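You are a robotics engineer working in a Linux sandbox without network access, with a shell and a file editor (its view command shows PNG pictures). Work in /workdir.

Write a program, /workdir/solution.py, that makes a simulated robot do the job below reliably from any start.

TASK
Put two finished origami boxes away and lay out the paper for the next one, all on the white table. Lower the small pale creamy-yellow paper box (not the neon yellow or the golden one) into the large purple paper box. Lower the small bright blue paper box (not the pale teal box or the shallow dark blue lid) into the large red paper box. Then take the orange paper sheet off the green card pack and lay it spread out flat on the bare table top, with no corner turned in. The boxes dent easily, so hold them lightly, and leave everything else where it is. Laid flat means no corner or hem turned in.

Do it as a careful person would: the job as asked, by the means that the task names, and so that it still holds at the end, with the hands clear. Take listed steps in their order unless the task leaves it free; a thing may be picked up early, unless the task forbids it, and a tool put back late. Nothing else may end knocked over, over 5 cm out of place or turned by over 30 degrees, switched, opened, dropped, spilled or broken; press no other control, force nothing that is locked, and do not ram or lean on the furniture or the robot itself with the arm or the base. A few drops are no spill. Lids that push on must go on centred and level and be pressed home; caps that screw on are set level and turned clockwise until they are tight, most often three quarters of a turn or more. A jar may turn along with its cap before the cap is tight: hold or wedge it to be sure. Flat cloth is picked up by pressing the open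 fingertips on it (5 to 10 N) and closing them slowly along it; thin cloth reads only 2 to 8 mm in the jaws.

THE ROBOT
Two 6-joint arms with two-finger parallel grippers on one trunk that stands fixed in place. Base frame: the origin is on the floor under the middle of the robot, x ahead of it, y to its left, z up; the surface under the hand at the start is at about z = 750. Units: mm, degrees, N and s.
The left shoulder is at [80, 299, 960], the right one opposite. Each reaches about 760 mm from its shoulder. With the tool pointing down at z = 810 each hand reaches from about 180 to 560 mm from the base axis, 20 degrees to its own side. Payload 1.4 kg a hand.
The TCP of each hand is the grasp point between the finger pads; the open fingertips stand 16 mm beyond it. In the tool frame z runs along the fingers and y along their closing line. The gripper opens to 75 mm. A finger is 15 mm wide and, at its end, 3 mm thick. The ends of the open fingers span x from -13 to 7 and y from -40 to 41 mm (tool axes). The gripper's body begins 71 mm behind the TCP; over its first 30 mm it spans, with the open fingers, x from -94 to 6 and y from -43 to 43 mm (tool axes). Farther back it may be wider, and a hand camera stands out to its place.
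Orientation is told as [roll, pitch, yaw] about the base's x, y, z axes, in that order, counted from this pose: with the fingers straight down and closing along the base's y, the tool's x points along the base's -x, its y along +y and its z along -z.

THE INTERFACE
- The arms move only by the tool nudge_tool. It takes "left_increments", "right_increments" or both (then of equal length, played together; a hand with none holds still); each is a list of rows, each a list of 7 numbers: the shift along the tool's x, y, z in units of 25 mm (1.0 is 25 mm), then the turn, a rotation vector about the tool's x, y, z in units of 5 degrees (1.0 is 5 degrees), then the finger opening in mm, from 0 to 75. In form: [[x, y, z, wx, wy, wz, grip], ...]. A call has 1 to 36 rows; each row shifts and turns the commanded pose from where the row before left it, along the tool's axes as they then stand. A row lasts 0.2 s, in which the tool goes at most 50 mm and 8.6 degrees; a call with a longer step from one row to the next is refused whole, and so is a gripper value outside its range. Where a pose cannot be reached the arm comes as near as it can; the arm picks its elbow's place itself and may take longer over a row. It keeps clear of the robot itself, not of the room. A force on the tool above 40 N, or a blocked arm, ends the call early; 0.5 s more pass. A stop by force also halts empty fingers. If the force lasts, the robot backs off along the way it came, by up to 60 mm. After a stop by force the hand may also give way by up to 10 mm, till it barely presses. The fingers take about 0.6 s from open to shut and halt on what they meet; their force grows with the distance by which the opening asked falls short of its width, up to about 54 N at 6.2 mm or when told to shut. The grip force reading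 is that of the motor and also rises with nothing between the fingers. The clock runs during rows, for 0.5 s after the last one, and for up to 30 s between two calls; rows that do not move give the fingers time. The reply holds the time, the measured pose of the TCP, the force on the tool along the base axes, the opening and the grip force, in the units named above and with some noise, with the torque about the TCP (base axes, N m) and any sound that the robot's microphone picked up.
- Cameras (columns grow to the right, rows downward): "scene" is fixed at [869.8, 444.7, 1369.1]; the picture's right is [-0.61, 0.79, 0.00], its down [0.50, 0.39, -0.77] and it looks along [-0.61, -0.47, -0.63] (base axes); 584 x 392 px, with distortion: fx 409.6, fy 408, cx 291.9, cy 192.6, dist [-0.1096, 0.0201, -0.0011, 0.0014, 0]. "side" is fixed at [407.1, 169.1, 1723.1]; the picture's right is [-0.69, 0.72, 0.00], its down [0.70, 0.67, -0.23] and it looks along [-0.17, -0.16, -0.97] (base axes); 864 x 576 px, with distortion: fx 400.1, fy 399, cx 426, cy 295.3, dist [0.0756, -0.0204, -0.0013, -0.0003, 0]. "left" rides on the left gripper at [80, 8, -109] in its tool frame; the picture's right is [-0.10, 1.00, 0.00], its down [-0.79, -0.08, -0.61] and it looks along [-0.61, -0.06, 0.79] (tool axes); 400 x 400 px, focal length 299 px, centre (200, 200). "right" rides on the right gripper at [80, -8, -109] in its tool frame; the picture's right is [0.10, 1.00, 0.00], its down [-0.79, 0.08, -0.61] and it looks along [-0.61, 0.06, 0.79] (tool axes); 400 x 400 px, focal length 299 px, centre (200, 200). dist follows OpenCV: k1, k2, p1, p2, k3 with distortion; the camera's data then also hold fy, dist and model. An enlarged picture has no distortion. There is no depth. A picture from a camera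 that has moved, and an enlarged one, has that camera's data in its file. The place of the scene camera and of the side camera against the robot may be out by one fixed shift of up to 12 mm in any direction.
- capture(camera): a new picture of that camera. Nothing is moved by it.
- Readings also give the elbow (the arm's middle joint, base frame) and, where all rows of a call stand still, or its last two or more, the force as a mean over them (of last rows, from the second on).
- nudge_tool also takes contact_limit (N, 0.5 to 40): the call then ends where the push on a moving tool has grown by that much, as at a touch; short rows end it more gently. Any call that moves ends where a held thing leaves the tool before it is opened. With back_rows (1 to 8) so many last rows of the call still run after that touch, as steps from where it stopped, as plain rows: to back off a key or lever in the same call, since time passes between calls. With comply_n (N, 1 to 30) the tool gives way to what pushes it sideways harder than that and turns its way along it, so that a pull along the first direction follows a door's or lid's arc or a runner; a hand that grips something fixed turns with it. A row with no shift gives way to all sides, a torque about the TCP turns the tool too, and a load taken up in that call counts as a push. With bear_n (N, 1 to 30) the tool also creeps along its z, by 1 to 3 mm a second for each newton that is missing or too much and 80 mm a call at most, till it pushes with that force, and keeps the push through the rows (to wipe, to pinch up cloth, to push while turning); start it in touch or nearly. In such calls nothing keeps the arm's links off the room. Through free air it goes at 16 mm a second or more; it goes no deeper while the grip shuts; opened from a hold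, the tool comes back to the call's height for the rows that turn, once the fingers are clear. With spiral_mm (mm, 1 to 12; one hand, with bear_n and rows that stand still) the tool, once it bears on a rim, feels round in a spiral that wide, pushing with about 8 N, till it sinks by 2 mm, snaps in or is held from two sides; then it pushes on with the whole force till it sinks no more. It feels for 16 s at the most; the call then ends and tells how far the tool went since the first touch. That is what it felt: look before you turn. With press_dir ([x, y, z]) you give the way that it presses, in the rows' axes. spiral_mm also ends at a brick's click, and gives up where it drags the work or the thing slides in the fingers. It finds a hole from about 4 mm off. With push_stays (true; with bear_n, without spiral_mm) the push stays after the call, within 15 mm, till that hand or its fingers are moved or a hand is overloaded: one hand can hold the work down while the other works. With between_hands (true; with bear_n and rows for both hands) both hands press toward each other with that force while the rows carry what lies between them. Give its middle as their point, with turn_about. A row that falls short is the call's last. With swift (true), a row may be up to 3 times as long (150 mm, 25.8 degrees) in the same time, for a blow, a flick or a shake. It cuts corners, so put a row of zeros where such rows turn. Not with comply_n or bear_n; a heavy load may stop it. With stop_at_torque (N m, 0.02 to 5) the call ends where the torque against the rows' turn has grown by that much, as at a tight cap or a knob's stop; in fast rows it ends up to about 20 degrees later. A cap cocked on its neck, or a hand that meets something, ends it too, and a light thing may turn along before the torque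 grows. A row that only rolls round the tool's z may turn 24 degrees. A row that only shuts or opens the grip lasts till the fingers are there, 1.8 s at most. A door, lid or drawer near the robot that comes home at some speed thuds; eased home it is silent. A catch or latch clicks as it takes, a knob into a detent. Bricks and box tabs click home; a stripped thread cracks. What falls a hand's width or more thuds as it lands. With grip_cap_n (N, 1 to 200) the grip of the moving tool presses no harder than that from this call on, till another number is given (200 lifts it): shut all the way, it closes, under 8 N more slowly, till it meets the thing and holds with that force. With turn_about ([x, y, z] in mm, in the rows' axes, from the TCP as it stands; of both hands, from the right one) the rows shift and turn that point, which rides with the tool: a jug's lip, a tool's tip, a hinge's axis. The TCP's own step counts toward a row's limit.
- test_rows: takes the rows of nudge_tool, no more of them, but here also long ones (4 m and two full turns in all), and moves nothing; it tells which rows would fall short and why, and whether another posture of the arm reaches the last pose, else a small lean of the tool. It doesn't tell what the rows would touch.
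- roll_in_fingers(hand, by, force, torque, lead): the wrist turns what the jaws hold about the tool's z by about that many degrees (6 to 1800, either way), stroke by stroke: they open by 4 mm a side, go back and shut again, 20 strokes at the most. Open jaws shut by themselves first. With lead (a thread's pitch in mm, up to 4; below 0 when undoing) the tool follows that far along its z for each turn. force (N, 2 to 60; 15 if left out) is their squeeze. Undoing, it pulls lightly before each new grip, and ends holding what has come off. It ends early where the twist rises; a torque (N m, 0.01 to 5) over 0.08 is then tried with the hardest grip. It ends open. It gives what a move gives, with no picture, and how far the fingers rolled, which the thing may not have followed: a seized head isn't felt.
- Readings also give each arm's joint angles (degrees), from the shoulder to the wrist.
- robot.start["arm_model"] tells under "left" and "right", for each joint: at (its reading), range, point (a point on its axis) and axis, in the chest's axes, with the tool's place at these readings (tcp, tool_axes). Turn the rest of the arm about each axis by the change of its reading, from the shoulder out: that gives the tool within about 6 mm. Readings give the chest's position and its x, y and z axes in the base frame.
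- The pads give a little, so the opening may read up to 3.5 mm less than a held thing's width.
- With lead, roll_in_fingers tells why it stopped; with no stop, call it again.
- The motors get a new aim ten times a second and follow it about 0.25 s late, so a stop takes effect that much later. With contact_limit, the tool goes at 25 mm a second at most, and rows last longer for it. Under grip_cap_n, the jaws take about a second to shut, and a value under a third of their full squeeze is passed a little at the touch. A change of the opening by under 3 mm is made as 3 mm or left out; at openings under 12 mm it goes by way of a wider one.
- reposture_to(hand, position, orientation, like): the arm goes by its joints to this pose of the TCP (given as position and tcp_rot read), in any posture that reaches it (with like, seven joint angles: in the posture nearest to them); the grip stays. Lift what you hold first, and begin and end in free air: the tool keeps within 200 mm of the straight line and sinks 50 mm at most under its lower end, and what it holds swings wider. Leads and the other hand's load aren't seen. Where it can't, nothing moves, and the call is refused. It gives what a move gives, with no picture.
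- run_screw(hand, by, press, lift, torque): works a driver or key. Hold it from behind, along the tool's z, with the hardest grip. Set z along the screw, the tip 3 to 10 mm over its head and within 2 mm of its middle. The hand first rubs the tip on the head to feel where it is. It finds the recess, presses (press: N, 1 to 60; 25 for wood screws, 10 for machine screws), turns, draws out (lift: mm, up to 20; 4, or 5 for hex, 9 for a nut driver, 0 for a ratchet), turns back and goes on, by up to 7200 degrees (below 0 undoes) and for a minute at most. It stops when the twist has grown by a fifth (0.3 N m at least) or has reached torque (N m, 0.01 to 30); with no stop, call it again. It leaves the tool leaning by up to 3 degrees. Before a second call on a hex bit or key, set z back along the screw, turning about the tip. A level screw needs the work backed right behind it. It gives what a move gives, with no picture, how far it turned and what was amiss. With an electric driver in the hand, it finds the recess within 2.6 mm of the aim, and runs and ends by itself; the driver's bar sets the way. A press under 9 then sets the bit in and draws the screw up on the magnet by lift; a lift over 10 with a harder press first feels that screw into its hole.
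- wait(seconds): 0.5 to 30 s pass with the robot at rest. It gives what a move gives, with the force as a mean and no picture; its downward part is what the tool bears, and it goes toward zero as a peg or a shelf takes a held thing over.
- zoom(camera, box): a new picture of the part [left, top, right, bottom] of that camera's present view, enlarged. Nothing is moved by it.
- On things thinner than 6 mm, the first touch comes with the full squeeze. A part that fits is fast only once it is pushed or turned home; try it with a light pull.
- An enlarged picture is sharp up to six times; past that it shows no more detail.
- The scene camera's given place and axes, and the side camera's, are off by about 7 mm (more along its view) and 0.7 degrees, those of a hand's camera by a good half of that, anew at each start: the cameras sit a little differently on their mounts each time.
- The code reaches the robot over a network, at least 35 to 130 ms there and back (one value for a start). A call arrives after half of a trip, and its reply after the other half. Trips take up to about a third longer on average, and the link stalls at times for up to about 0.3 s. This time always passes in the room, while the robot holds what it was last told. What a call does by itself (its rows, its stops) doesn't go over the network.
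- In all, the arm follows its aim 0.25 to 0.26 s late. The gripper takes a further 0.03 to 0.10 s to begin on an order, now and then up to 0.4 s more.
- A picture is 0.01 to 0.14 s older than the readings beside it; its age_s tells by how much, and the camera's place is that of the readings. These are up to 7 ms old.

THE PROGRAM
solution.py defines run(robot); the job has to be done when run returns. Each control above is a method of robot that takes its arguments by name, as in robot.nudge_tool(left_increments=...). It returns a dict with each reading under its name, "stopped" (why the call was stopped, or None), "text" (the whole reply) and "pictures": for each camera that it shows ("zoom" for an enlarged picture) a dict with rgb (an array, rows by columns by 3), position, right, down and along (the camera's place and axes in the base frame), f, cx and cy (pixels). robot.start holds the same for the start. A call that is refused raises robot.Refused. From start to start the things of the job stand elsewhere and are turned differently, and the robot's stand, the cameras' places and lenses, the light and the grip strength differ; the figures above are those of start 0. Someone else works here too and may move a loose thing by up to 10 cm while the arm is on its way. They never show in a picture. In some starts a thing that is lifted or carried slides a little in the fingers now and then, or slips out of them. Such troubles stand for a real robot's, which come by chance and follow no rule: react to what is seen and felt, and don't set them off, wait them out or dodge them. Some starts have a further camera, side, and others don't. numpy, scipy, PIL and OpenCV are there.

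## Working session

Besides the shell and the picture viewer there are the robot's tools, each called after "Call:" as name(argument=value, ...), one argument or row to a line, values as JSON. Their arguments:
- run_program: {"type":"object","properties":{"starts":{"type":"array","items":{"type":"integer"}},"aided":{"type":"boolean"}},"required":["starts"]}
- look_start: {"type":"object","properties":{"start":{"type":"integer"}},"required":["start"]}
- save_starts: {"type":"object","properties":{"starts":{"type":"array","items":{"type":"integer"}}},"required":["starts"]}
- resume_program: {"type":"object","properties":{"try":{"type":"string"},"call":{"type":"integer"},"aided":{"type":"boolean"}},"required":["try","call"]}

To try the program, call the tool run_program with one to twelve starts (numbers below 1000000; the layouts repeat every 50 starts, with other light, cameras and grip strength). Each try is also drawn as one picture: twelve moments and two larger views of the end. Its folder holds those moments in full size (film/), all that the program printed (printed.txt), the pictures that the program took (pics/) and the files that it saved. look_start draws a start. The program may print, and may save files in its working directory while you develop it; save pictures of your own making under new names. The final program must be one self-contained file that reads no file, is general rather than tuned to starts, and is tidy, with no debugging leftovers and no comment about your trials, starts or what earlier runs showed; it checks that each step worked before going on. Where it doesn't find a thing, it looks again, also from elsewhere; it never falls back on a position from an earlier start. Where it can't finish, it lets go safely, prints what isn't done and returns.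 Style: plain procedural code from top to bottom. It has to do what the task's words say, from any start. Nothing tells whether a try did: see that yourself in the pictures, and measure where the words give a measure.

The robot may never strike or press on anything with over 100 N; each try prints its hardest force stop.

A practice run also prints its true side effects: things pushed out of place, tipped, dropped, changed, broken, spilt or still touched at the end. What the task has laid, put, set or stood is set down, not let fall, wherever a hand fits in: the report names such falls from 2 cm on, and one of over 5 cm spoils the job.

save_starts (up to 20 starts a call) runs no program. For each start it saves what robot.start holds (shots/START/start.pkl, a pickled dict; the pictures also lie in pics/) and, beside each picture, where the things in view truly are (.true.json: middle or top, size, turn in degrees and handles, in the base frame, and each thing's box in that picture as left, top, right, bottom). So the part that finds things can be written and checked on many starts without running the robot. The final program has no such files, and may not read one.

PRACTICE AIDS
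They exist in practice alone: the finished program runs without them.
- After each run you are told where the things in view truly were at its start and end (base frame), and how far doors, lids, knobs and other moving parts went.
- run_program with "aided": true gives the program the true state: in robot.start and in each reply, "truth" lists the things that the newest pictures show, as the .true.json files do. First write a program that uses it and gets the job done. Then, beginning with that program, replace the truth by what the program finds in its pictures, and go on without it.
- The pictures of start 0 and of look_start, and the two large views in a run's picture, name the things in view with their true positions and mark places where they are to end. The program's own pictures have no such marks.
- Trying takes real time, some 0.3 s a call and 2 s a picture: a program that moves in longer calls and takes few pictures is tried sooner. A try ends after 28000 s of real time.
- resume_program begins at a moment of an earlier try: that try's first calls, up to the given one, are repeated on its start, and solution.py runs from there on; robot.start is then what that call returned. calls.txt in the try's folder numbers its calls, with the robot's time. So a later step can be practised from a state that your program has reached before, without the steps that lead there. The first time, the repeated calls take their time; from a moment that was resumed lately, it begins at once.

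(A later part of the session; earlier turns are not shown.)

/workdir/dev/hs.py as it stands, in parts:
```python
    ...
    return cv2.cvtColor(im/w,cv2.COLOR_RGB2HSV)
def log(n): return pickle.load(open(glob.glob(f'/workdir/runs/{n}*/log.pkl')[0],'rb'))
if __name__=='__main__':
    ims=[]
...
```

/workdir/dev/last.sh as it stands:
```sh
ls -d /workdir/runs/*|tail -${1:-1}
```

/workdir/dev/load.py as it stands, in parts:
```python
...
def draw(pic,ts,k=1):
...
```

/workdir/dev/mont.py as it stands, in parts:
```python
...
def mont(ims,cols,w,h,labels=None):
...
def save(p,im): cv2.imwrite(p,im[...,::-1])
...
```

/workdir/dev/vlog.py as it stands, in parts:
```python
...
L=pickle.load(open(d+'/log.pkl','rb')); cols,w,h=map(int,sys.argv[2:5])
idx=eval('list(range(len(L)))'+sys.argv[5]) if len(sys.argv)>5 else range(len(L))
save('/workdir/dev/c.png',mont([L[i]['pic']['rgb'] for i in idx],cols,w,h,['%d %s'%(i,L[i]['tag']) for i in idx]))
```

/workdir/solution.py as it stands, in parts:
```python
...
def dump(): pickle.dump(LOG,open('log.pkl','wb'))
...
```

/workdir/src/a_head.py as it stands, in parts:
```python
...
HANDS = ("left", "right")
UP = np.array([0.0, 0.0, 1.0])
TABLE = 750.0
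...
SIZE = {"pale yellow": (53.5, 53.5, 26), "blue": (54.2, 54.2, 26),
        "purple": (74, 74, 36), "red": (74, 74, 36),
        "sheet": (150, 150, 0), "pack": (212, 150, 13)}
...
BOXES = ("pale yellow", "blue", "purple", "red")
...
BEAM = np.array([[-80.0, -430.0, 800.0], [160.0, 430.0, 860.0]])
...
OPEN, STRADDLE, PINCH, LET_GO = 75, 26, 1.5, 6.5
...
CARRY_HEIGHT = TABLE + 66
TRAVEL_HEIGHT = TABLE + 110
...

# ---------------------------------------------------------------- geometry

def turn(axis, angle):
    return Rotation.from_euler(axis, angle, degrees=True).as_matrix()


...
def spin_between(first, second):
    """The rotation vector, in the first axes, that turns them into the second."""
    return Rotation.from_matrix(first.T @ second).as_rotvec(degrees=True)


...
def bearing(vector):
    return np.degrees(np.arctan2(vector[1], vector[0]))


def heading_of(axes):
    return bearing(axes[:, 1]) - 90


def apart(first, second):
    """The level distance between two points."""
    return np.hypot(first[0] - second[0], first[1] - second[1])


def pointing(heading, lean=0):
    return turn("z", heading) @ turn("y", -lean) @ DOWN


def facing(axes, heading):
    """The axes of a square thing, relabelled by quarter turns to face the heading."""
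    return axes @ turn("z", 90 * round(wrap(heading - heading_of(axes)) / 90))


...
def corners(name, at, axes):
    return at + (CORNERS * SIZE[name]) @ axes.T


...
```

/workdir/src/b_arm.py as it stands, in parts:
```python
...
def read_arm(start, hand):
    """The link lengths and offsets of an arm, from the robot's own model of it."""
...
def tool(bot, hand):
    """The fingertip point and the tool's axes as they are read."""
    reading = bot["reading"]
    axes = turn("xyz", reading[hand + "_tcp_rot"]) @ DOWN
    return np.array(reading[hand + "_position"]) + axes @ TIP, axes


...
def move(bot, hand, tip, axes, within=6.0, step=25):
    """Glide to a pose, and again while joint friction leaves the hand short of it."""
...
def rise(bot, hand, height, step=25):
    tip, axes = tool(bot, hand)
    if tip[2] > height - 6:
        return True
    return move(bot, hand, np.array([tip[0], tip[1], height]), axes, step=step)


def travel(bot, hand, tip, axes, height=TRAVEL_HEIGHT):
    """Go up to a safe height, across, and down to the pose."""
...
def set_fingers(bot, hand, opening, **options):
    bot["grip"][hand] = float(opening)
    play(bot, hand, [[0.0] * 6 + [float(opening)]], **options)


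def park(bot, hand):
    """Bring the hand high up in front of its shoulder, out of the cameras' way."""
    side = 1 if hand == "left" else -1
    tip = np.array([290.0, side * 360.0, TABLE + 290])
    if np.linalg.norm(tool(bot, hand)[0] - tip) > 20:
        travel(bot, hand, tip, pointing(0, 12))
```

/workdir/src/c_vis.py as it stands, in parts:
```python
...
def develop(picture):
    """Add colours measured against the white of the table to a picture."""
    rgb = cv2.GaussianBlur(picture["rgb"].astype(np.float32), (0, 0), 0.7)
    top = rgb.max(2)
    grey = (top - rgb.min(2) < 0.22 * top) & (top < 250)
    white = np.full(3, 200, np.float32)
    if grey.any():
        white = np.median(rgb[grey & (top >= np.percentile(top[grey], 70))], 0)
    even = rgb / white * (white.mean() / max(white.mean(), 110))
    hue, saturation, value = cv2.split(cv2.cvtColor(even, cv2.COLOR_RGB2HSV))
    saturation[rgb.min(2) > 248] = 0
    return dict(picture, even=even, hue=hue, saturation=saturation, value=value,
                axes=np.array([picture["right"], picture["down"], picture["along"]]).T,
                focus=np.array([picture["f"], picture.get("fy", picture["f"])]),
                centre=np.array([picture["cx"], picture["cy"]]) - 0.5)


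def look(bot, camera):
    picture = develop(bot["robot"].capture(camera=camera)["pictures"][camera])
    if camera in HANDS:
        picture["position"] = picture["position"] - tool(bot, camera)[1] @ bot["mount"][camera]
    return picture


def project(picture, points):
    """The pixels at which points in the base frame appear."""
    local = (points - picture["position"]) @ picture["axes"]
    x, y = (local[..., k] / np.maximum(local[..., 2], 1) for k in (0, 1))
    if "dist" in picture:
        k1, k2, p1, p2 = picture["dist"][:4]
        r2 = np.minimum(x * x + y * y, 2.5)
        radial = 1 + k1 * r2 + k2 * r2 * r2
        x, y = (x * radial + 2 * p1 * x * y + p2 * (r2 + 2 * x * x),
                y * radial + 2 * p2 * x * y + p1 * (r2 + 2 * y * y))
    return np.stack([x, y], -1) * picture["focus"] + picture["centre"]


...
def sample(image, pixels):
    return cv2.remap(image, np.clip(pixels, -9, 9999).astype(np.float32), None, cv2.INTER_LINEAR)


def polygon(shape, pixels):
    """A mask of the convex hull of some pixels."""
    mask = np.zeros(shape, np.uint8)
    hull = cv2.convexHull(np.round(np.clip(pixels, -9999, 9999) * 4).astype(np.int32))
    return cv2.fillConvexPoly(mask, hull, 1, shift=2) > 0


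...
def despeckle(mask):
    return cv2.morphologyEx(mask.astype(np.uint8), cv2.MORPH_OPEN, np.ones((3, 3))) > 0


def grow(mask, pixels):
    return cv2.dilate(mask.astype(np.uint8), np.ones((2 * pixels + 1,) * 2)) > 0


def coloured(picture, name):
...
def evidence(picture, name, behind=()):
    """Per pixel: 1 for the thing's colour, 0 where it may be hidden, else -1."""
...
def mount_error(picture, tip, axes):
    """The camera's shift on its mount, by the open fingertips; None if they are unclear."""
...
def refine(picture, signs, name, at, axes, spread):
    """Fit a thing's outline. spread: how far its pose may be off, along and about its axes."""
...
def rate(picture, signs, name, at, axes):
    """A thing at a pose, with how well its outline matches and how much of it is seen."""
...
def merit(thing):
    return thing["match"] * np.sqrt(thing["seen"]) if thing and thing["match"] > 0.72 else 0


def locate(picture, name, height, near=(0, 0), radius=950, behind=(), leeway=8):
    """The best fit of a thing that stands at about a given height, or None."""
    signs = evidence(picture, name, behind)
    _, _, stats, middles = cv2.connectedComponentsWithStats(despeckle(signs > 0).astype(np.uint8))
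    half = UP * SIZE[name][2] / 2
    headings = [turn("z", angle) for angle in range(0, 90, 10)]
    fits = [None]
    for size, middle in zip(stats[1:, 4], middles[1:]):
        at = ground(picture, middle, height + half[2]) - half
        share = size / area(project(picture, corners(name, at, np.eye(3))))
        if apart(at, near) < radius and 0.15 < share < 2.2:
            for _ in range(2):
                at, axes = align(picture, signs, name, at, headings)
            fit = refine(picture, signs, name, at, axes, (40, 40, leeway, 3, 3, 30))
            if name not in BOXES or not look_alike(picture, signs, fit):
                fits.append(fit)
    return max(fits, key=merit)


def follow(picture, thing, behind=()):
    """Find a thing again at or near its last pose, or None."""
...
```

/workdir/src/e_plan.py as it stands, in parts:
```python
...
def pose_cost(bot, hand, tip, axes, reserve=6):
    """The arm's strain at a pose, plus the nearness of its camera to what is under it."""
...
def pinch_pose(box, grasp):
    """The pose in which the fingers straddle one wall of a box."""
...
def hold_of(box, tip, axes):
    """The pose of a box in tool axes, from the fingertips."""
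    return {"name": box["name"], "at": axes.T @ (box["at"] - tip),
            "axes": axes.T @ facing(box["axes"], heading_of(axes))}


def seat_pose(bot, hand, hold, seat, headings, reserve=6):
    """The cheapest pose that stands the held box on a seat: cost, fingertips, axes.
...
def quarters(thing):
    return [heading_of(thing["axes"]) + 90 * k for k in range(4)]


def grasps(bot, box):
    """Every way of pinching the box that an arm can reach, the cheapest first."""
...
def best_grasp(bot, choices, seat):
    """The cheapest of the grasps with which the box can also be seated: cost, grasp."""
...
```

View /workdir/dev/c.png

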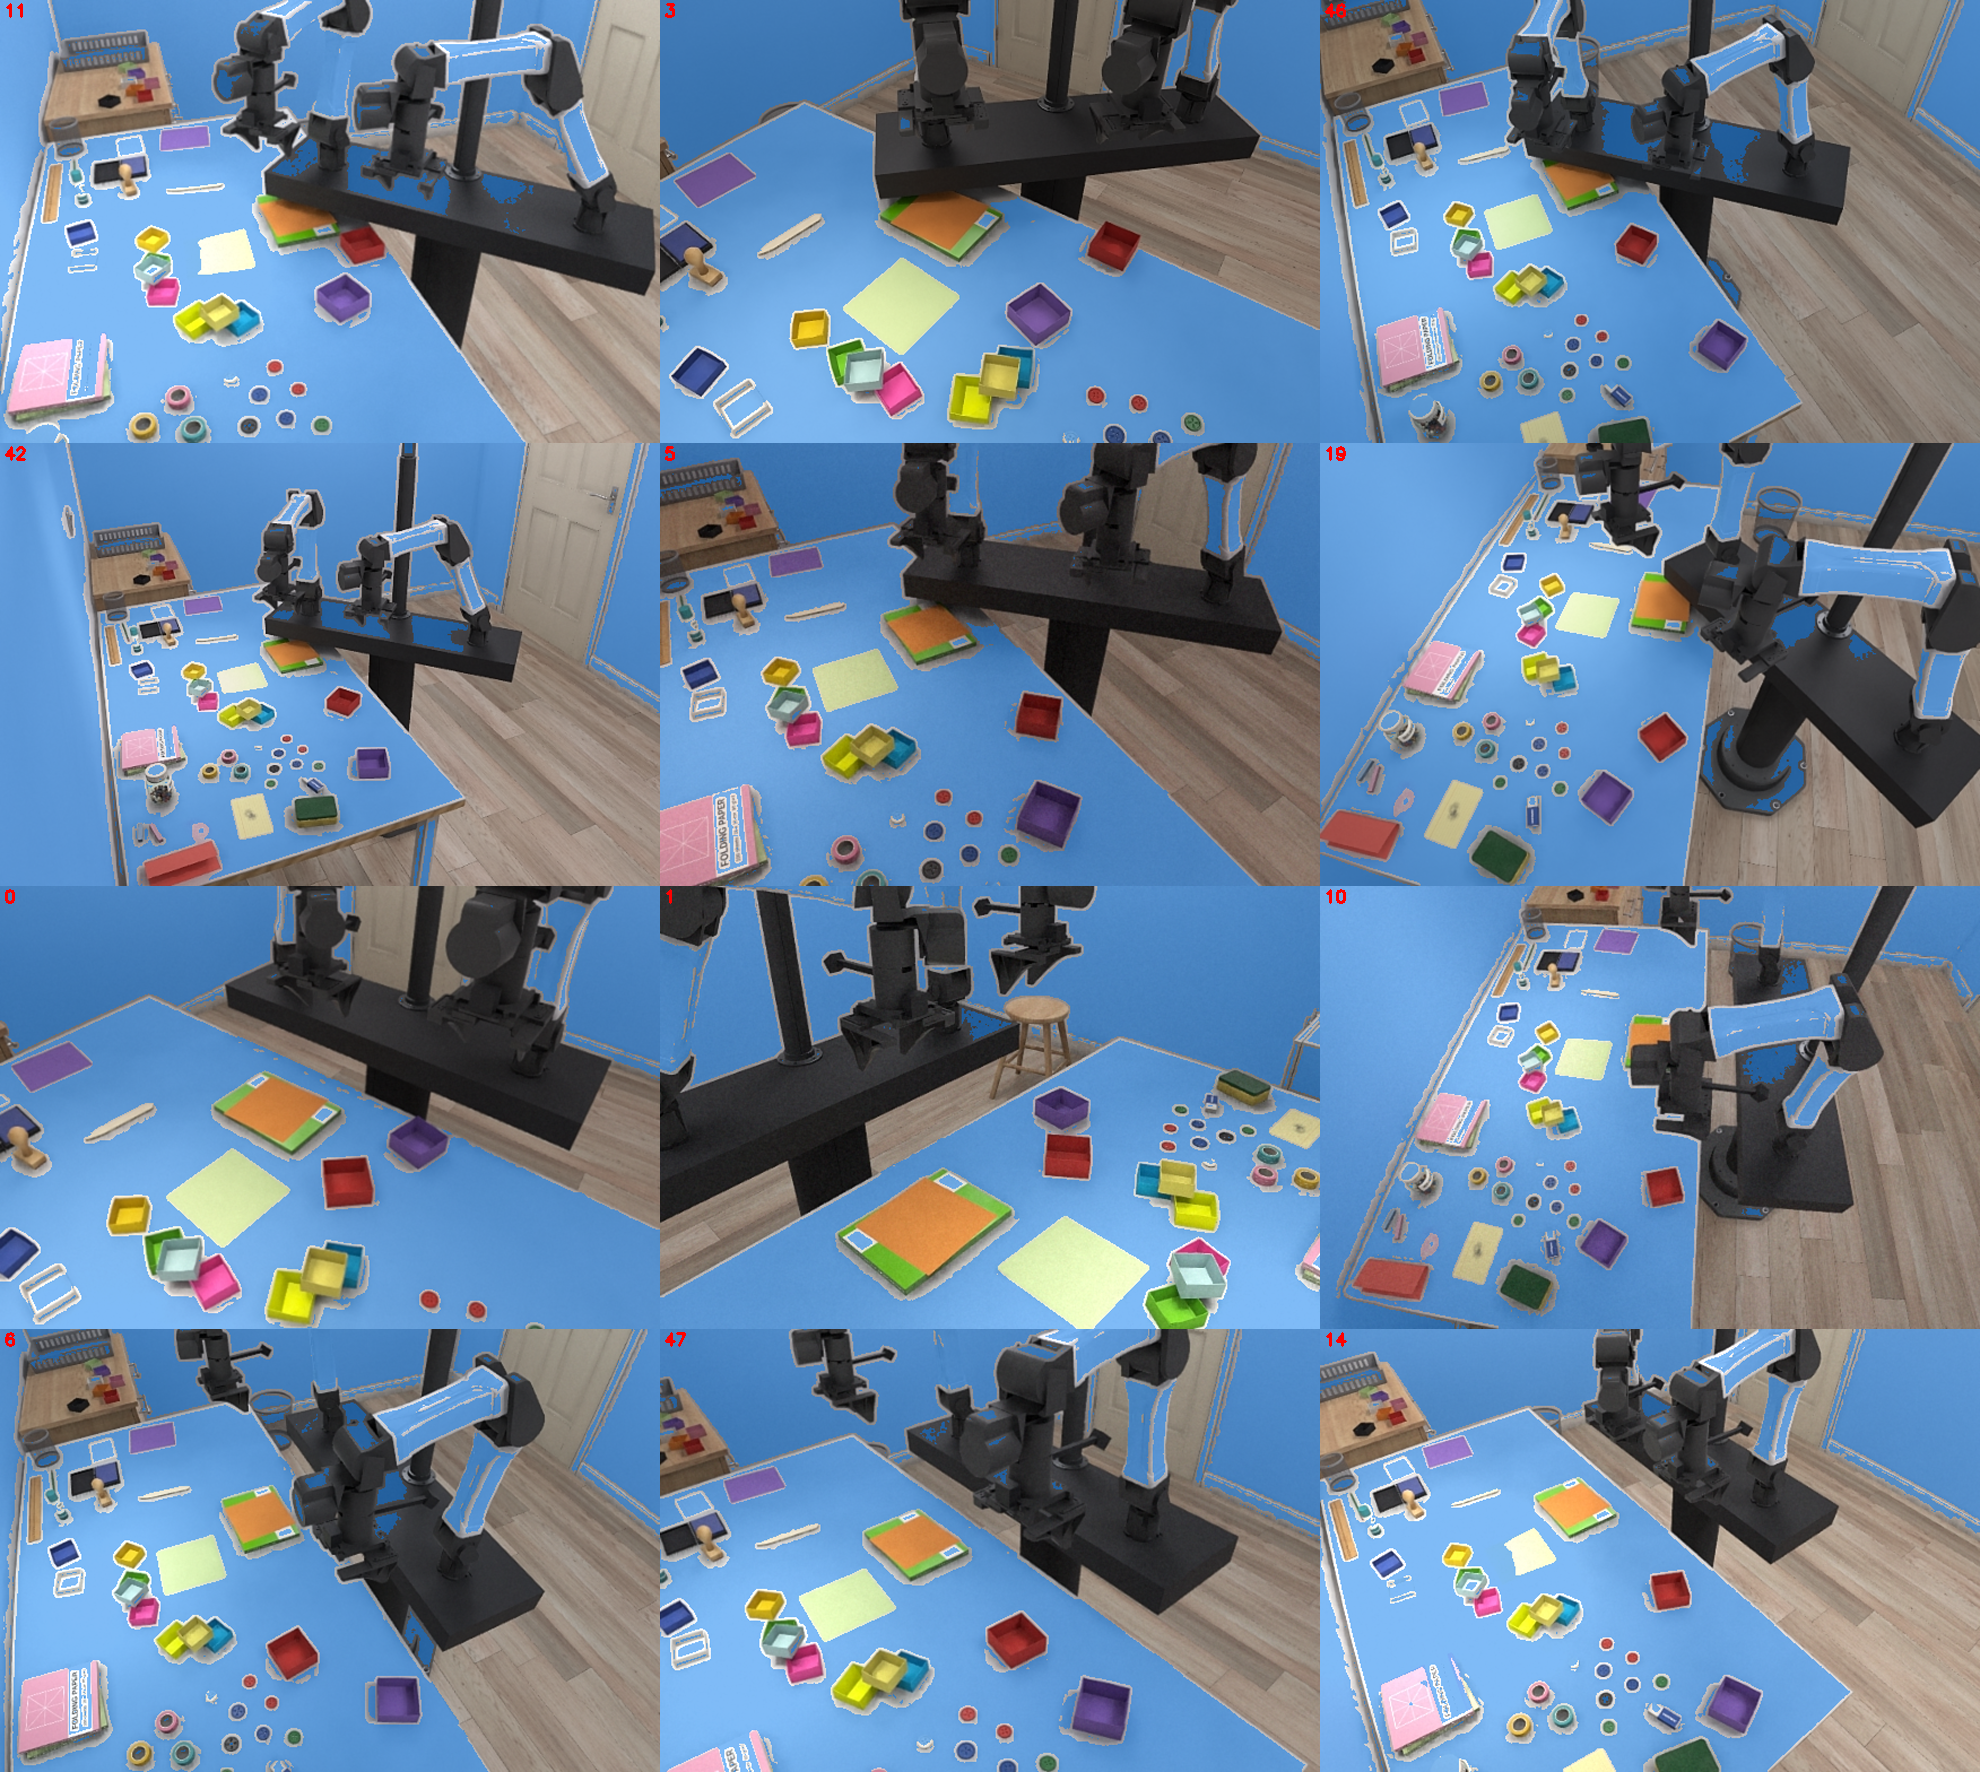

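```bash
cd /workdir; python3 - <<'E'
s=open('src/c_vis.py').read()
a=s.index('def look(bot, camera):'); b=s.index('def project(')
s=s[:a]+'''def limb_points(bot, hand):
    """Points strung along an arm and its hand."""
    arm, (tip, axes) = bot["arm"][hand], tool(bot, hand)
    wrist = tip + axes @ arm["wrist"]
    joints = [arm["foot"] - UP * 80, arm["foot"], np.array(bot["reading"][hand + "_elbow"]),
              wrist - axes[:, 2] * arm["last"], tip + axes @ [-35, 0, -50]]
    return np.vstack([np.linspace(a, b, 7) for a, b in zip(joints, joints[1:])]
                     + [tip + axes @ [45, 0, -125]])


def look(bot, camera, part=None):
    """A new picture, or an enlarged part of one, with what is known about its camera."""
    if part is None:
        picture = develop(bot["robot"].capture(camera=camera)["pictures"][camera])
    else:
        picture = develop(bot["robot"].zoom(camera=camera, box=part)["pictures"]["zoom"])
    picture["fixed"] = camera not in HANDS
    picture["limbs"] = np.vstack([limb_points(bot, hand) for hand in HANDS if hand != camera])
    if camera in HANDS:
        picture["position"] = picture["position"] - tool(bot, camera)[1] @ bot["mount"][camera]
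    return picture


def look_at(bot, camera, point, radius):
    """An enlarged picture of the table round a point from a fixed camera, or None."""
    whole = bot["lens"][camera]
    rim = [point + radius * turn("z", angle)[:, 0] for angle in range(0, 360, 30)]
    pixels, size = project(whole, np.array(rim)), whole["hue"].shape[::-1]
    low, high = np.clip(pixels.min(0), 0, size), np.clip(pixels.max(0), 0, size)
    if (high - low).min() > 40:
        return look(bot, camera, [int(value) for value in (*low, *high)])
    return None


'''+s[b:]
s=s.replace('''    fits = [None]
''','''    slant = 0.7 if picture["fixed"] else 3
    fits = [None]
''').replace('(40, 40, leeway, 3, 3, 30)','(40, 40, leeway, slant, slant, 30)')
s=s.replace('''    return dict(picture, even=even,''','''    return dict(picture, fixed=True, even=even,''')
open('src/c_vis.py','w').write(s)
s=open('src/a_head.py').read()
s=s.replace('''

# ---------------------------------------------------------------- geometry''','''
# How the sheet is slid: finger opening, push in N, and the step of its planning grid.
SLIDE_OPENING, SLIDE_PUSH, SLIDE_CELL = 16, 2, 10

# The map of the table: the side of a cell, and the base-frame point of each.
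CELL = 5
GRID = np.stack(np.broadcast_arrays(*np.ogrid[-300:800:CELL, -850:850:CELL], TABLE), -1)


# ---------------------------------------------------------------- geometry''')
open('src/a_head.py','w').write(s)
E
cat > src/d_find.py <<'E'
# ---------------------------------------------------------------- finding things

def calibrate_hands(bot):
    """Measure each hand camera against its fingertips, from a second place if need be."""
    for hand in HANDS:
        picture = develop(bot["reading_at_start"]["pictures"][hand])
        for outward in (0, 60, 120):
            if outward or bot["grip"][hand] < OPEN - 1:
                park(bot, hand, outward)
                set_fingers(bot, hand, OPEN)
                picture = look(bot, hand)
            shift = mount_error(picture, *tool(bot, hand))
            if shift is not None:
                bot["mount"][hand] = shift
                break


def best_of(pictures, name):
    """The best sighting of a thing; the fixed cameras place it better from afar."""
    height = TABLE + (13 if name in ("pale yellow", "sheet") else 0)
    behind = [other for other in BOXES if other != name and name in BOXES]
    best, worth = None, 0
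    for picture in pictures:
        thing = locate(picture, name, height, behind=behind)
        if merit(thing) * (1 if picture["fixed"] else 0.85) > worth:
            best, worth = thing, merit(thing) * (1 if picture["fixed"] else 0.85)
    return best


def lookouts(bot):
    """Move the hands over the table in turn, and yield what each then sees."""
    for hand, side in zip(HANDS, (1, -1)):
        for x, y, heading in ((400, 60, -25), (480, 300, 0), (380, 540, 35), (300, 100, -80),
                              (300, 520, 100)):
            travel(bot, hand, np.array([x, side * y, TABLE + 210]), pointing(side * heading, 12))
            yield [look(bot, hand)] + [look(bot, camera) for camera in bot["lens"]]
        park(bot, hand)


def survey(bot, names):
    """Look for things with the hands out of the way, then from other places.

    Returns the things by name, None for those not found, and the first pictures.
    """
    for hand in HANDS:
        park(bot, hand)
    pictures = [look(bot, camera) for camera in bot["lens"]]
    found = {name: best_of(pictures, name) for name in names}
    more = itertools.chain(([look(bot, hand)] for hand in HANDS), lookouts(bot))
    while min(merit(thing) for thing in found.values()) < 0.6:
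        views = next(more, None)
        if views is None:
            break
        for name, thing in found.items():
            if merit(thing) < 0.6:
                found[name] = max(thing, best_of(views, name), key=merit)
    for hand in HANDS:
        park(bot, hand)
    for name in BOXES:
        thing = found[name] if name in found else best_of(pictures, name)
        bot["things"].pop(name, None)
        if thing:
            bot["things"][name] = thing
    return found, pictures


def in_sight(picture, points):
    """Which points a picture shows, leaving out those behind the robot or seen too flat."""
    eye = picture["position"]
    rays = points - eye
    rays /= np.linalg.norm(rays, axis=-1, keepdims=True)
    clear = sample(np.ones(picture["hue"].shape, np.float32), project(picture, points)) > 0.99
    clear &= (rays @ picture["axes"][:, 2] > 0.5) & (rays[..., 2] < (-0.3 if picture["fixed"] else -0.6))
    for height in np.linspace(*BEAM[:, 2], 4):
        hit = (eye + rays * (height - eye[2]) / np.minimum(rays[..., 2:], -0.01))[..., :2]
        clear &= ~((hit > BEAM[0, :2] - 15) & (hit < BEAM[1, :2] + 15)).all(-1)
    limbs = picture["limbs"] - eye
    distance = np.linalg.norm(limbs, axis=1)
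    return clear & (rays @ limbs.T < np.sqrt(np.maximum(distance ** 2 - 75 ** 2, 0))).all(-1)


def table_map(pictures):
    """Two masks over GRID: where bare table was seen, and where anything else was."""
    bare, taken = np.zeros((2, *GRID.shape[:2]), bool)
    for picture in pictures:
        brightness = np.log(np.maximum(cv2.GaussianBlur(picture["value"], (0, 0), 0.8), 0.05))
        rough = cv2.morphologyEx(brightness, cv2.MORPH_GRADIENT, np.ones((3, 3))) > 0.07
        tinted = cv2.GaussianBlur(picture["saturation"], (0, 0), 1.0) > 0.085
        dark = (picture["value"] < 0.55) & (picture["saturation"] * picture["value"] < 0.07)
        pixels = project(picture, GRID)
        other = sample((rough | tinted).astype(np.float32), pixels) > 0.5
        known = in_sight(picture, GRID) & (sample(grow(dark, 3).astype(np.float32), pixels) == 0)
        bare |= known & ~other
        taken |= known & other
    parts = ndimage.label(taken, np.ones((3, 3)))[0]
    taken &= (np.bincount(parts.ravel()) > 4)[parts]
    return bare & ~taken, taken


E
cat >> src/e_plan.py <<'E'
def plan_halfway(bot, choices, name, seat, pictures):
    """A grasp and a bare spot from which a second grasp can seat the box; or Nones."""
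    room = ndimage.distance_transform_edt(table_map(pictures)[0]) * CELL
    places = [(place, free) for place, free in zip(GRID[::6, ::6].reshape(-1, 3), room[::6, ::6].ravel())
              if free > 55 and 250 < place[0] < 580 and abs(place[1]) < 600]
    places.sort(key=lambda entry: abs(entry[0][1]) / 4 + abs(entry[0][0] - 430) / 2 - min(entry[1], 85))
    best = (np.inf, None, None)
    for place, free in places[:8]:
        for angle in (0, 30, 60):
            spot = {"name": name, "at": place, "axes": turn("z", angle)}
            cost, grasp = best_grasp(bot, choices, spot)
            cost += (max(85 - free, 0) / 30) ** 2
            if cost < best[0]:
                cost += best_grasp(bot, grasps(bot, spot), seat)[0]
                if cost < best[0]:
                    best = (cost, grasp, spot)
    return best[1:]


E
cat > src/f_box.py <<'E'
# ---------------------------------------------------------------- handling the boxes

def others(name):
    return [other for other in BOXES if other != name]


def held_box(bot, hand, hold):
    tip, axes = tool(bot, hand)
    return {"name": hold["name"], "at": tip + axes @ hold["at"], "axes": axes @ hold["axes"]}


def check_hold(bot, hand, hold, picture, behind=()):
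    """How the box now sits in the fingers, or None if it is not in them."""
    box, (tip, axes) = held_box(bot, hand, hold), tool(bot, hand)
    signs = evidence(picture, box["name"], behind)
    fit = refine(picture, signs, box["name"], box["at"], box["axes"], (4, 2, 4, 2, 4, 2))
    if fit["match"] < 0.92:
        for pitch, shift in itertools.product((0, -20, 20), ((0, 0, 0), (0, 0, -8), (9, 0, 0), (-9, 0, 0))):
            swing = box["axes"] @ turn("y", pitch) @ box["axes"].T
            at = tip + swing @ (box["at"] - tip) + box["axes"] @ shift
            other = refine(picture, signs, box["name"], at, swing @ box["axes"], (8, 2, 8, 3, 12, 3))
            if other["match"] > fit["match"] + 0.015:
                fit = other
    along, across, up = np.abs(fit["axes"].T @ (tip - fit["at"]))
    _, width, height = SIZE[box["name"]]
    pinched = along < width / 2 + 6 and abs(across - width / 2) < 7 and up < height + 3
    return hold_of(fit, tip, axes) if pinched and fit["match"] > 0.8 and fit["seen"] > 0.15 else None


def pinch(bot, hand):
    """Close on a wall with a few newtons, by an opening just short of shut."""
    for _ in range(3):
        set_fingers(bot, hand, PINCH)
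        if bot["reading"][hand + "_grip_force"] > 0.8:
            return
        set_fingers(bot, hand, 13)
    set_fingers(bot, hand, 0, grip_cap_n=3)


def withdraw(bot, hand):
    """Let go and draw the fingers straight up."""
    set_fingers(bot, hand, LET_GO)
    rise(bot, hand, tool(bot, hand)[0][2] + 50, step=8)
    set_fingers(bot, hand, STRADDLE)


def approach(bot, box, grasp):
    """Bring the open fingers astride the wall in steps, looking after each.

    Returns the box as last seen (None if lost) and whether the fingers got there.
    """
    hand, name = grasp["hand"], box["name"]
    bot["grip"][hand] = float(STRADDLE)
    tip, axes = pinch_pose(box, grasp)
    hover = tip - axes[:, 2] * 60 + UP * 45
    if not travel(bot, hand, hover, axes, min(hover[2], TRAVEL_HEIGHT)):
        return None, False
    for back, lift in ((25, 25), (8, 17), (0, 0), (0, 0)):
        seen = follow(look(bot, hand), box, behind=others(name))
        if seen is None:
            return None, False
        moved, box = apart(seen["at"], box["at"]), seen
        bot["things"][name] = box
        tip, axes = pinch_pose(box, grasp)
        turned = np.linalg.norm(spin_between(tool(bot, hand)[1], axes))
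        if moved > (45 if back > 20 else 12) or turned > 25 or pose_cost(bot, hand, tip, axes, 0) > 9:
            return box, False
        aim = tip - axes[:, 2] * back + UP * lift
        miss = facing(box["axes"], grasp["heading"]).T @ (tool(bot, hand)[0] - aim)
        if (np.abs(miss) > (6, 2.5, 3)).any() and not move(bot, hand, aim, axes, 2.5, step=8):
            return None, False
    return box, True


def pick(bot, box, grasp):
    """Pinch the box and lift it; returns how it is held, or None."""
    hand = grasp["hand"]
    box, astride = approach(bot, box, grasp)
    if astride:
        hold = hold_of(box, *tool(bot, hand))
        pinch(bot, hand)
        hold["at"][1] = -grasp["side"] * (SIZE[box["name"]][1] / 2 - 0.5)
        del bot["things"][box["name"]]
        height = tool(bot, hand)[0][2] + max(CARRY_HEIGHT - box["at"][2], 25)
        if rise(bot, hand, height, step=8):
            hold = check_hold(bot, hand, hold, look(bot, hand))
            if hold:
                return hold
        print(f"The {box['name']} box did not come up with the fingers.")
        withdraw(bot, hand)
    return None


def lower(bot, hand, hold, seat):
    """Carry the held box to its seat and lower it, steering by the hand's camera.

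    The seat is a large box, or a bare spot named after the held box. Returns "seated",
    "slipped" or "held" (the seat is not where it can be used), and the hold.
    """
    name, boxed = hold["name"], seat["name"] != hold["name"]
    _, tip, axes = seat_pose(bot, hand, hold, seat, quarters(seat), reserve=0)
    if tip is None:
        return "held", hold
    heading = heading_of(axes)
    back = axes[:, 2] * [1, 1, 0] * 50
    hover = tip + UP * (CARRY_HEIGHT - TABLE + 6) - back
    if not travel(bot, hand, hover, axes, hover[2] - 6):
        return "slipped", hold
    stages, corrections = [52, 45, 22, 0], 0
    lift = np.inf
    while stages:
        picture = look(bot, hand)
        seen = check_hold(bot, hand, hold, picture, [seat["name"]] if boxed and lift < 40 else [])
        if seen is None:
            return "slipped", hold
        hold = seen
        if boxed and lift > 40:
            seen = follow(picture, seat, behind=others(seat["name"]))
            if seen is None:
                return "held", hold
            moved, seat = apart(seen["at"], seat["at"]), seen
            bot["things"][seat["name"]] = seat
            if moved > (45 if lift > 60 else 15):
                return "held", hold
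        _, tip, axes = seat_pose(bot, hand, hold, seat, [heading], reserve=0)
        if tip is None:
            return "held", hold
        here, turned = tool(bot, hand)
        askew = apart(here, tip) > 3 or np.linalg.norm(spin_between(turned, axes)) > 4
        if stages[0] == 22 and boxed and askew and corrections < 4:
            corrections += 1
        else:
            lift = stages.pop(0)
        if not move(bot, hand, tip + UP * lift, axes, 2.0, step=8):
            return "slipped", hold
    return "seated", hold


def stands_inside(bot, hand, name, seat):
    """Look into the large box from above: does the small one stand on its floor?"""
    tip, axes = tool(bot, hand)
    rise(bot, hand, seat["at"][2] + 95)
    move(bot, hand, tool(bot, hand)[0] - axes[:, 2] * 30, axes)
    picture = look(bot, hand)
    seat = follow(picture, seat, behind=others(seat["name"]))
    if seat is None:
        return False
    mouth = polygon(picture["hue"].shape, project(picture, corners(seat["name"], seat["at"], seat["axes"])[1::2]))
    whole = grow(polygon(picture["hue"].shape, project(picture, corners(seat["name"], seat["at"], seat["axes"]))), 12)
    colour = despeckle(coloured(picture, name)) & whole
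    share = (colour & mouth).sum() / mouth.sum()
    print("inside share", share, (colour & ~mouth).sum() / max(colour.sum(), 1))
    return share > 0.12 and (colour & ~mouth).sum() < 0.03 * colour.sum()


def stow(bot, name, large):
    """Put a small box into a large one; True once it is seen standing in it."""
    for _ in range(8):
        found, pictures = survey(bot, (name, large))
        box, seat = found[name], found[large]
        if box is None or seat is None:
            print(f"The {name if box is None else large} box is nowhere to be seen.")
            return False
        choices = grasps(bot, box)
        grasp, spot = best_grasp(bot, choices, seat)[1], None
        if grasp is None:
            grasp, spot = plan_halfway(bot, choices, name, seat, pictures)
        if grasp is None:
            print(f"No arm can bring the {name} box to the {large} one.")
            return False
        hand, hold = grasp["hand"], pick(bot, box, grasp)
        if hold is None:
            continue
        outcome, hold = lower(bot, hand, hold, spot or seat)
        for _ in range(3):
            if outcome == "held":
                outcome, hold = lower(bot, hand, hold, bot["things"][large])
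        withdraw(bot, hand)
        if outcome == "seated" and spot is None and stands_inside(bot, hand, name, bot["things"][large]):
            return True
    return False


E
cat > src/z_run.py <<'E'
# ---------------------------------------------------------------- the job

def wake(robot):
    """Everything that the program keeps track of."""
    start = robot.start
    return {"robot": robot, "reading": start, "reading_at_start": start, "things": {},
            "arm": {hand: read_arm(start, hand) for hand in HANDS},
            "grip": {hand: float(min(start[hand + "_grip_width"], OPEN)) for hand in HANDS},
            "mount": {hand: np.zeros(3) for hand in HANDS},
            "lens": {camera: develop(picture) for camera, picture in start["pictures"].items()
                     if camera not in HANDS}}


def run(robot):
    bot = wake(robot)
    calibrate_hands(bot)
    for name, large in (("pale yellow", "purple"), ("blue", "red")):
        if not stow(bot, name, large):
            print(f"Not done: the {name} box is not in the {large} box.")
    for hand in HANDS:
        park(bot, hand)
E
python3 - <<'E'
s=open('/workdir/src/b_arm.py').read()
s=s.replace('def park(bot, hand):','def park(bot, hand, outward=0):').replace('np.array([290.0, side * 360.0, TABLE + 290])','np.array([290.0 + outward, side * 360.0, TABLE + 290])')
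open('/workdir/src/b_arm.py','w').write(s)
E
cat > dev/dbg.py <<'E'


# ================= development only =================
import pickle, time
np.set_printoptions(precision=1, suppress=True, linewidth=220)
DBG = {"truth": {}, "log": [], "verbose": False}
TRUE_NAMES = {'pale yellow':'pale yellow paper box','blue':'blue paper box','purple':'purple large paper box','red':'red large paper box','sheet':'orange paper sheet','pack':'sealed card pack'}
class Spy:
    def __init__(s, r): s.r = r; s.start = r.start; s.Refused = r.Refused; s.n = 0
    def __getattr__(s, k):
        f = getattr(s.r, k)
        def g(**kw):
            o = f(**kw); s.n += 1; DBG['n'] = s.n
            for t in o.get('truth', []): DBG['truth'][t['name']] = t
            DBG['fresh'] = [t['name'] for t in o.get('truth', [])]
            if o.get('heard'): dlog('HEARD', o['heard'])
            for key in o:
                if 'out of reach' in key: dlog('REACH', key, o[key])
            DBG['t'] = o.get('time_s', DBG.get('t'))
            return o
        return g
DLINES = []
def dlog(*a): DLINES.append('[%s|%s] ' % (DBG.get('n'), DBG.get('t')) + ' '.join(str(x) for x in a))
def dtrue(n):
    t = DBG['truth'].get(TRUE_NAMES[n])
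    if not t: return ''
    if n == 'sheet': return 'TRUE %s top %s open %s yaw %.0f' % (t['centre'], t['top_z'], t['lies_open'], (bearing(np.subtract(t['own_corners'][1], t['own_corners'][0])) + 45) % 90 - 45)
    return 'TRUE %s yaw %d tilt %s z %s' % (t['centre'][:2], (t['yaw'] + 45) % 90 - 45, t['tilt'], t['foot_top_z'])
def dthing(t):
    if t is None: return 'None'
    return '%s %s yaw %.0f up %s m %.2f s %.2f %s' % (t['name'], t['at'], (heading_of(t['axes']) + 45) % 90 - 45, np.degrees(t['axes'][:2, 2]), t.get('match', 0), t.get('seen', 0), dtrue(t['name']))
def dwrap(name, after):
    if name not in globals(): return
    f = globals()[name]
    def g(*a, **k):
        o = f(*a, **k); after(o, *a, **k); return o
    globals()[name] = g
def d_look(o, bot, cam, part=None):
    DBG['log'].append(dict(cam=cam, n=DBG['n'], pic={k: v for k, v in o.items() if k not in ('even', 'hue', 'saturation', 'value')}, fits=[], truth=dict(DBG['truth']), tool={h: tool(bot, h) for h in HANDS}, reading={k: v for k, v in bot['reading'].items() if k not in ('pictures', 'truth', 'arm_model')}))
    o['entry'] = DBG['log'][-1]
def d_fit(pic, t):
    if t is not None and 'entry' in pic: pic['entry']['fits'].append({k: np.copy(v) if isinstance(v, np.ndarray) else v for k, v in t.items()})
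dwrap('look', d_look)
dwrap('locate', lambda o, pic, *a, **k: d_fit(pic, o if merit(o) else None))
dwrap('follow', lambda o, pic, *a, **k: (dlog('  follow #%d' % (len(DBG['log']) - 1), dthing(o)), d_fit(pic, o)))
def d_hold(o, bot, hand, hold, pic, *a, **k):
    if o is None: return dlog('  hold None', dtrue(hold['name']))
    b = held_box(bot, hand, o); d_fit(pic, b); r = rate(pic, evidence(pic, b['name'], *a), b['name'], b['at'], b['axes'])
    dlog('  hold #%d' % (len(DBG['log']) - 1), 'tip in box', b['axes'].T @ (tool(bot, hand)[0] - b['at']), 'pitch %.0f' % np.degrees(np.arcsin(o['axes'][2, 0])), 'F', bot['reading'][hand + '_grip_force'], dthing(r))
dwrap('check_hold', d_hold)
dwrap('survey', lambda o, bot, names: [dlog('survey', dthing(t)) for t in o[0].values()])
dwrap('move', lambda o, bot, hand, tip, axes, *a, **k: dlog('    move', hand[0], tip, 'err', tool(bot, hand)[0] - tip, spin_between(axes, tool(bot, hand)[1]), '' if o else 'STOPPED ' + str(bot['reading']['stopped'])))
dwrap('set_fingers', lambda o, bot, hand, g, **k: dlog('    fingers', g, bot['reading'][hand + '_grip_width'], bot['reading'][hand + '_grip_force']))
dwrap('pick', lambda o, bot, box, g: dlog('PICK', box['name'], {k: v for k, v in g.items() if k != 'hold'}, 'ok' if o else 'FAILED'))
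dwrap('lower', lambda o, *a: dlog('LOWER', o[0]))
dwrap('stands_inside', lambda o, bot, hand, n, seat: dlog('INSIDE', o, dtrue(n), dtrue(seat['name'])))
dwrap('calibrate_hands', lambda o, bot: dlog('mount', bot['mount']))
_run = run
def run(robot):
    for t in robot.start.get('truth', []): DBG['truth'][t['name']] = t
    DBG['n'] = 0
    try: globals().get('dev_run', _run)(Spy(robot))
    finally:
        pickle.dump(DBG['log'], open('log.pkl', 'wb')); open('dbg.txt', 'w').write('\n'.join(DLINES) + '\n')
E
cat > dev/mk.sh <<'E'
#!/bin/sh
# usage: mk.sh [final | extra.py]
cd /workdir
if [ "$1" = final ]; then cat src/[a-z]_*.py > solution.py; else cat src/[a-z]_*.py dev/dbg.py $1 > solution.py; fi
python3 -m py_compile solution.py && rm -rf __pycache__
E
chmod +x dev/mk.sh; dev/mk.sh
cat > dev/v.py <<'E'
import sys; sys.path.insert(0,'/workdir/dev')
from load import *
def rundir(a): return sorted(glob.glob('/workdir/runs/*'))[-int(a)] if len(a)<3 else glob.glob('/workdir/runs/'+a+'*')[0]
def entries(a): return pickle.load(open(rundir(a)+'/log.pkl','rb'))
def repic(e):
    p=develop(e['pic']); p['fixed']=e['pic']['fixed']; return p
if __name__=='__main__':
    L=entries(sys.argv[1]); cols,w=map(int,sys.argv[2:4])
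    idx=eval('list(range(len(L)))'+sys.argv[4]) if len(sys.argv)>4 and ':' in sys.argv[4] else eval(sys.argv[4]) if len(sys.argv)>4 else range(len(L))
    raw=len(sys.argv)>5
    save('/workdir/dev/c.png',mont([draw(L[i]['pic'],[] if raw else L[i]['fits'],1 if w<=420 else 1.5) for i in idx],cols,w,w,['%d %s'%(i,L[i]['cam']) for i in idx]))
E
```

```text
(no output)
```

Call:
run_program(
  starts=[1],
  aided=true,
)

```text
start 1: the program ran to its end; ended at 83 s after 81 calls; force stops 0; side effects: big box was pushed out of place; picture: runs/013_start1/film.png
truly, at the start (base frame, mm): pale yellow paper box middle [652.0, 231.0, 788.0], turned -65.0 degrees; purple large paper box middle [369.0, 316.0, 768.0], turned -97.0 degrees; blue paper box middle [616.0, 233.0, 763.0], turned -64.0 degrees; red large paper box middle [471.0, 191.0, 768.0], turned -146.0 degrees; orange paper sheet middle [410.0, -80.0, 763.0], its own corners [[330.0, -10.0, 763.0], [340.0, -160.0, 763.0], [490.0, -150.0, 763.0], [480.0, 0.0, 763.0]], 100% lying open; white craft table top [540.0, 0.0, 750.0], turned -90.0 degrees; sealed card pack middle [410.0, -80.0, 756.0], turned -90.0 degrees; coat button middle [555.0, 420.0, 752.0], turned -24.0 degrees; coat button middle [580.0, 360.0, 752.0], turned -61.0 degrees; pale green paper sheet middle [620.0, 0.0, 751.0], its own corners [[548.0, 78.0, 752.0], [542.0, -72.0, 754.0], [691.0, -78.0, 750.0], [698.0, 72.0, 750.0]], 100% lying open; coat button middle [540.0, 500.0, 752.0], turned -19.0 degrees
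truly, at the end (base frame, mm): pale yellow paper box middle [316.0, 326.0, 764.0], turned -14.0 degrees; purple large paper box middle [314.0, 327.0, 768.0], turned -105.0 degrees; blue paper box middle [450.0, 191.0, 764.0], turned -40.0 degrees; red large paper box middle [451.0, 192.0, 768.0], turned -134.0 degrees; orange paper sheet middle [410.0, -80.0, 763.0], its own corners [[330.0, -10.0, 763.0], [340.0, -160.0, 763.0], [490.0, -150.0, 763.0], [480.0, 0.0, 763.0]], 100% lying open; white craft table top [540.0, 0.0, 750.0], turned -90.0 degrees; coat button middle [555.0, 420.0, 752.0], turned -24.0 degrees; coat button middle [540.0, 500.0, 752.0], turned -19.0 degrees; coat button middle [580.0, 360.0, 752.0], turned -61.0 degrees; sealed card pack middle [410.0, -80.0, 756.0], turned -90.0 degrees; coat button middle [590.0, 470.0, 752.0], turned -40.0 degrees
inside share 0.5048904184024633 0.0
inside share 0.530642619506216 0.0
```

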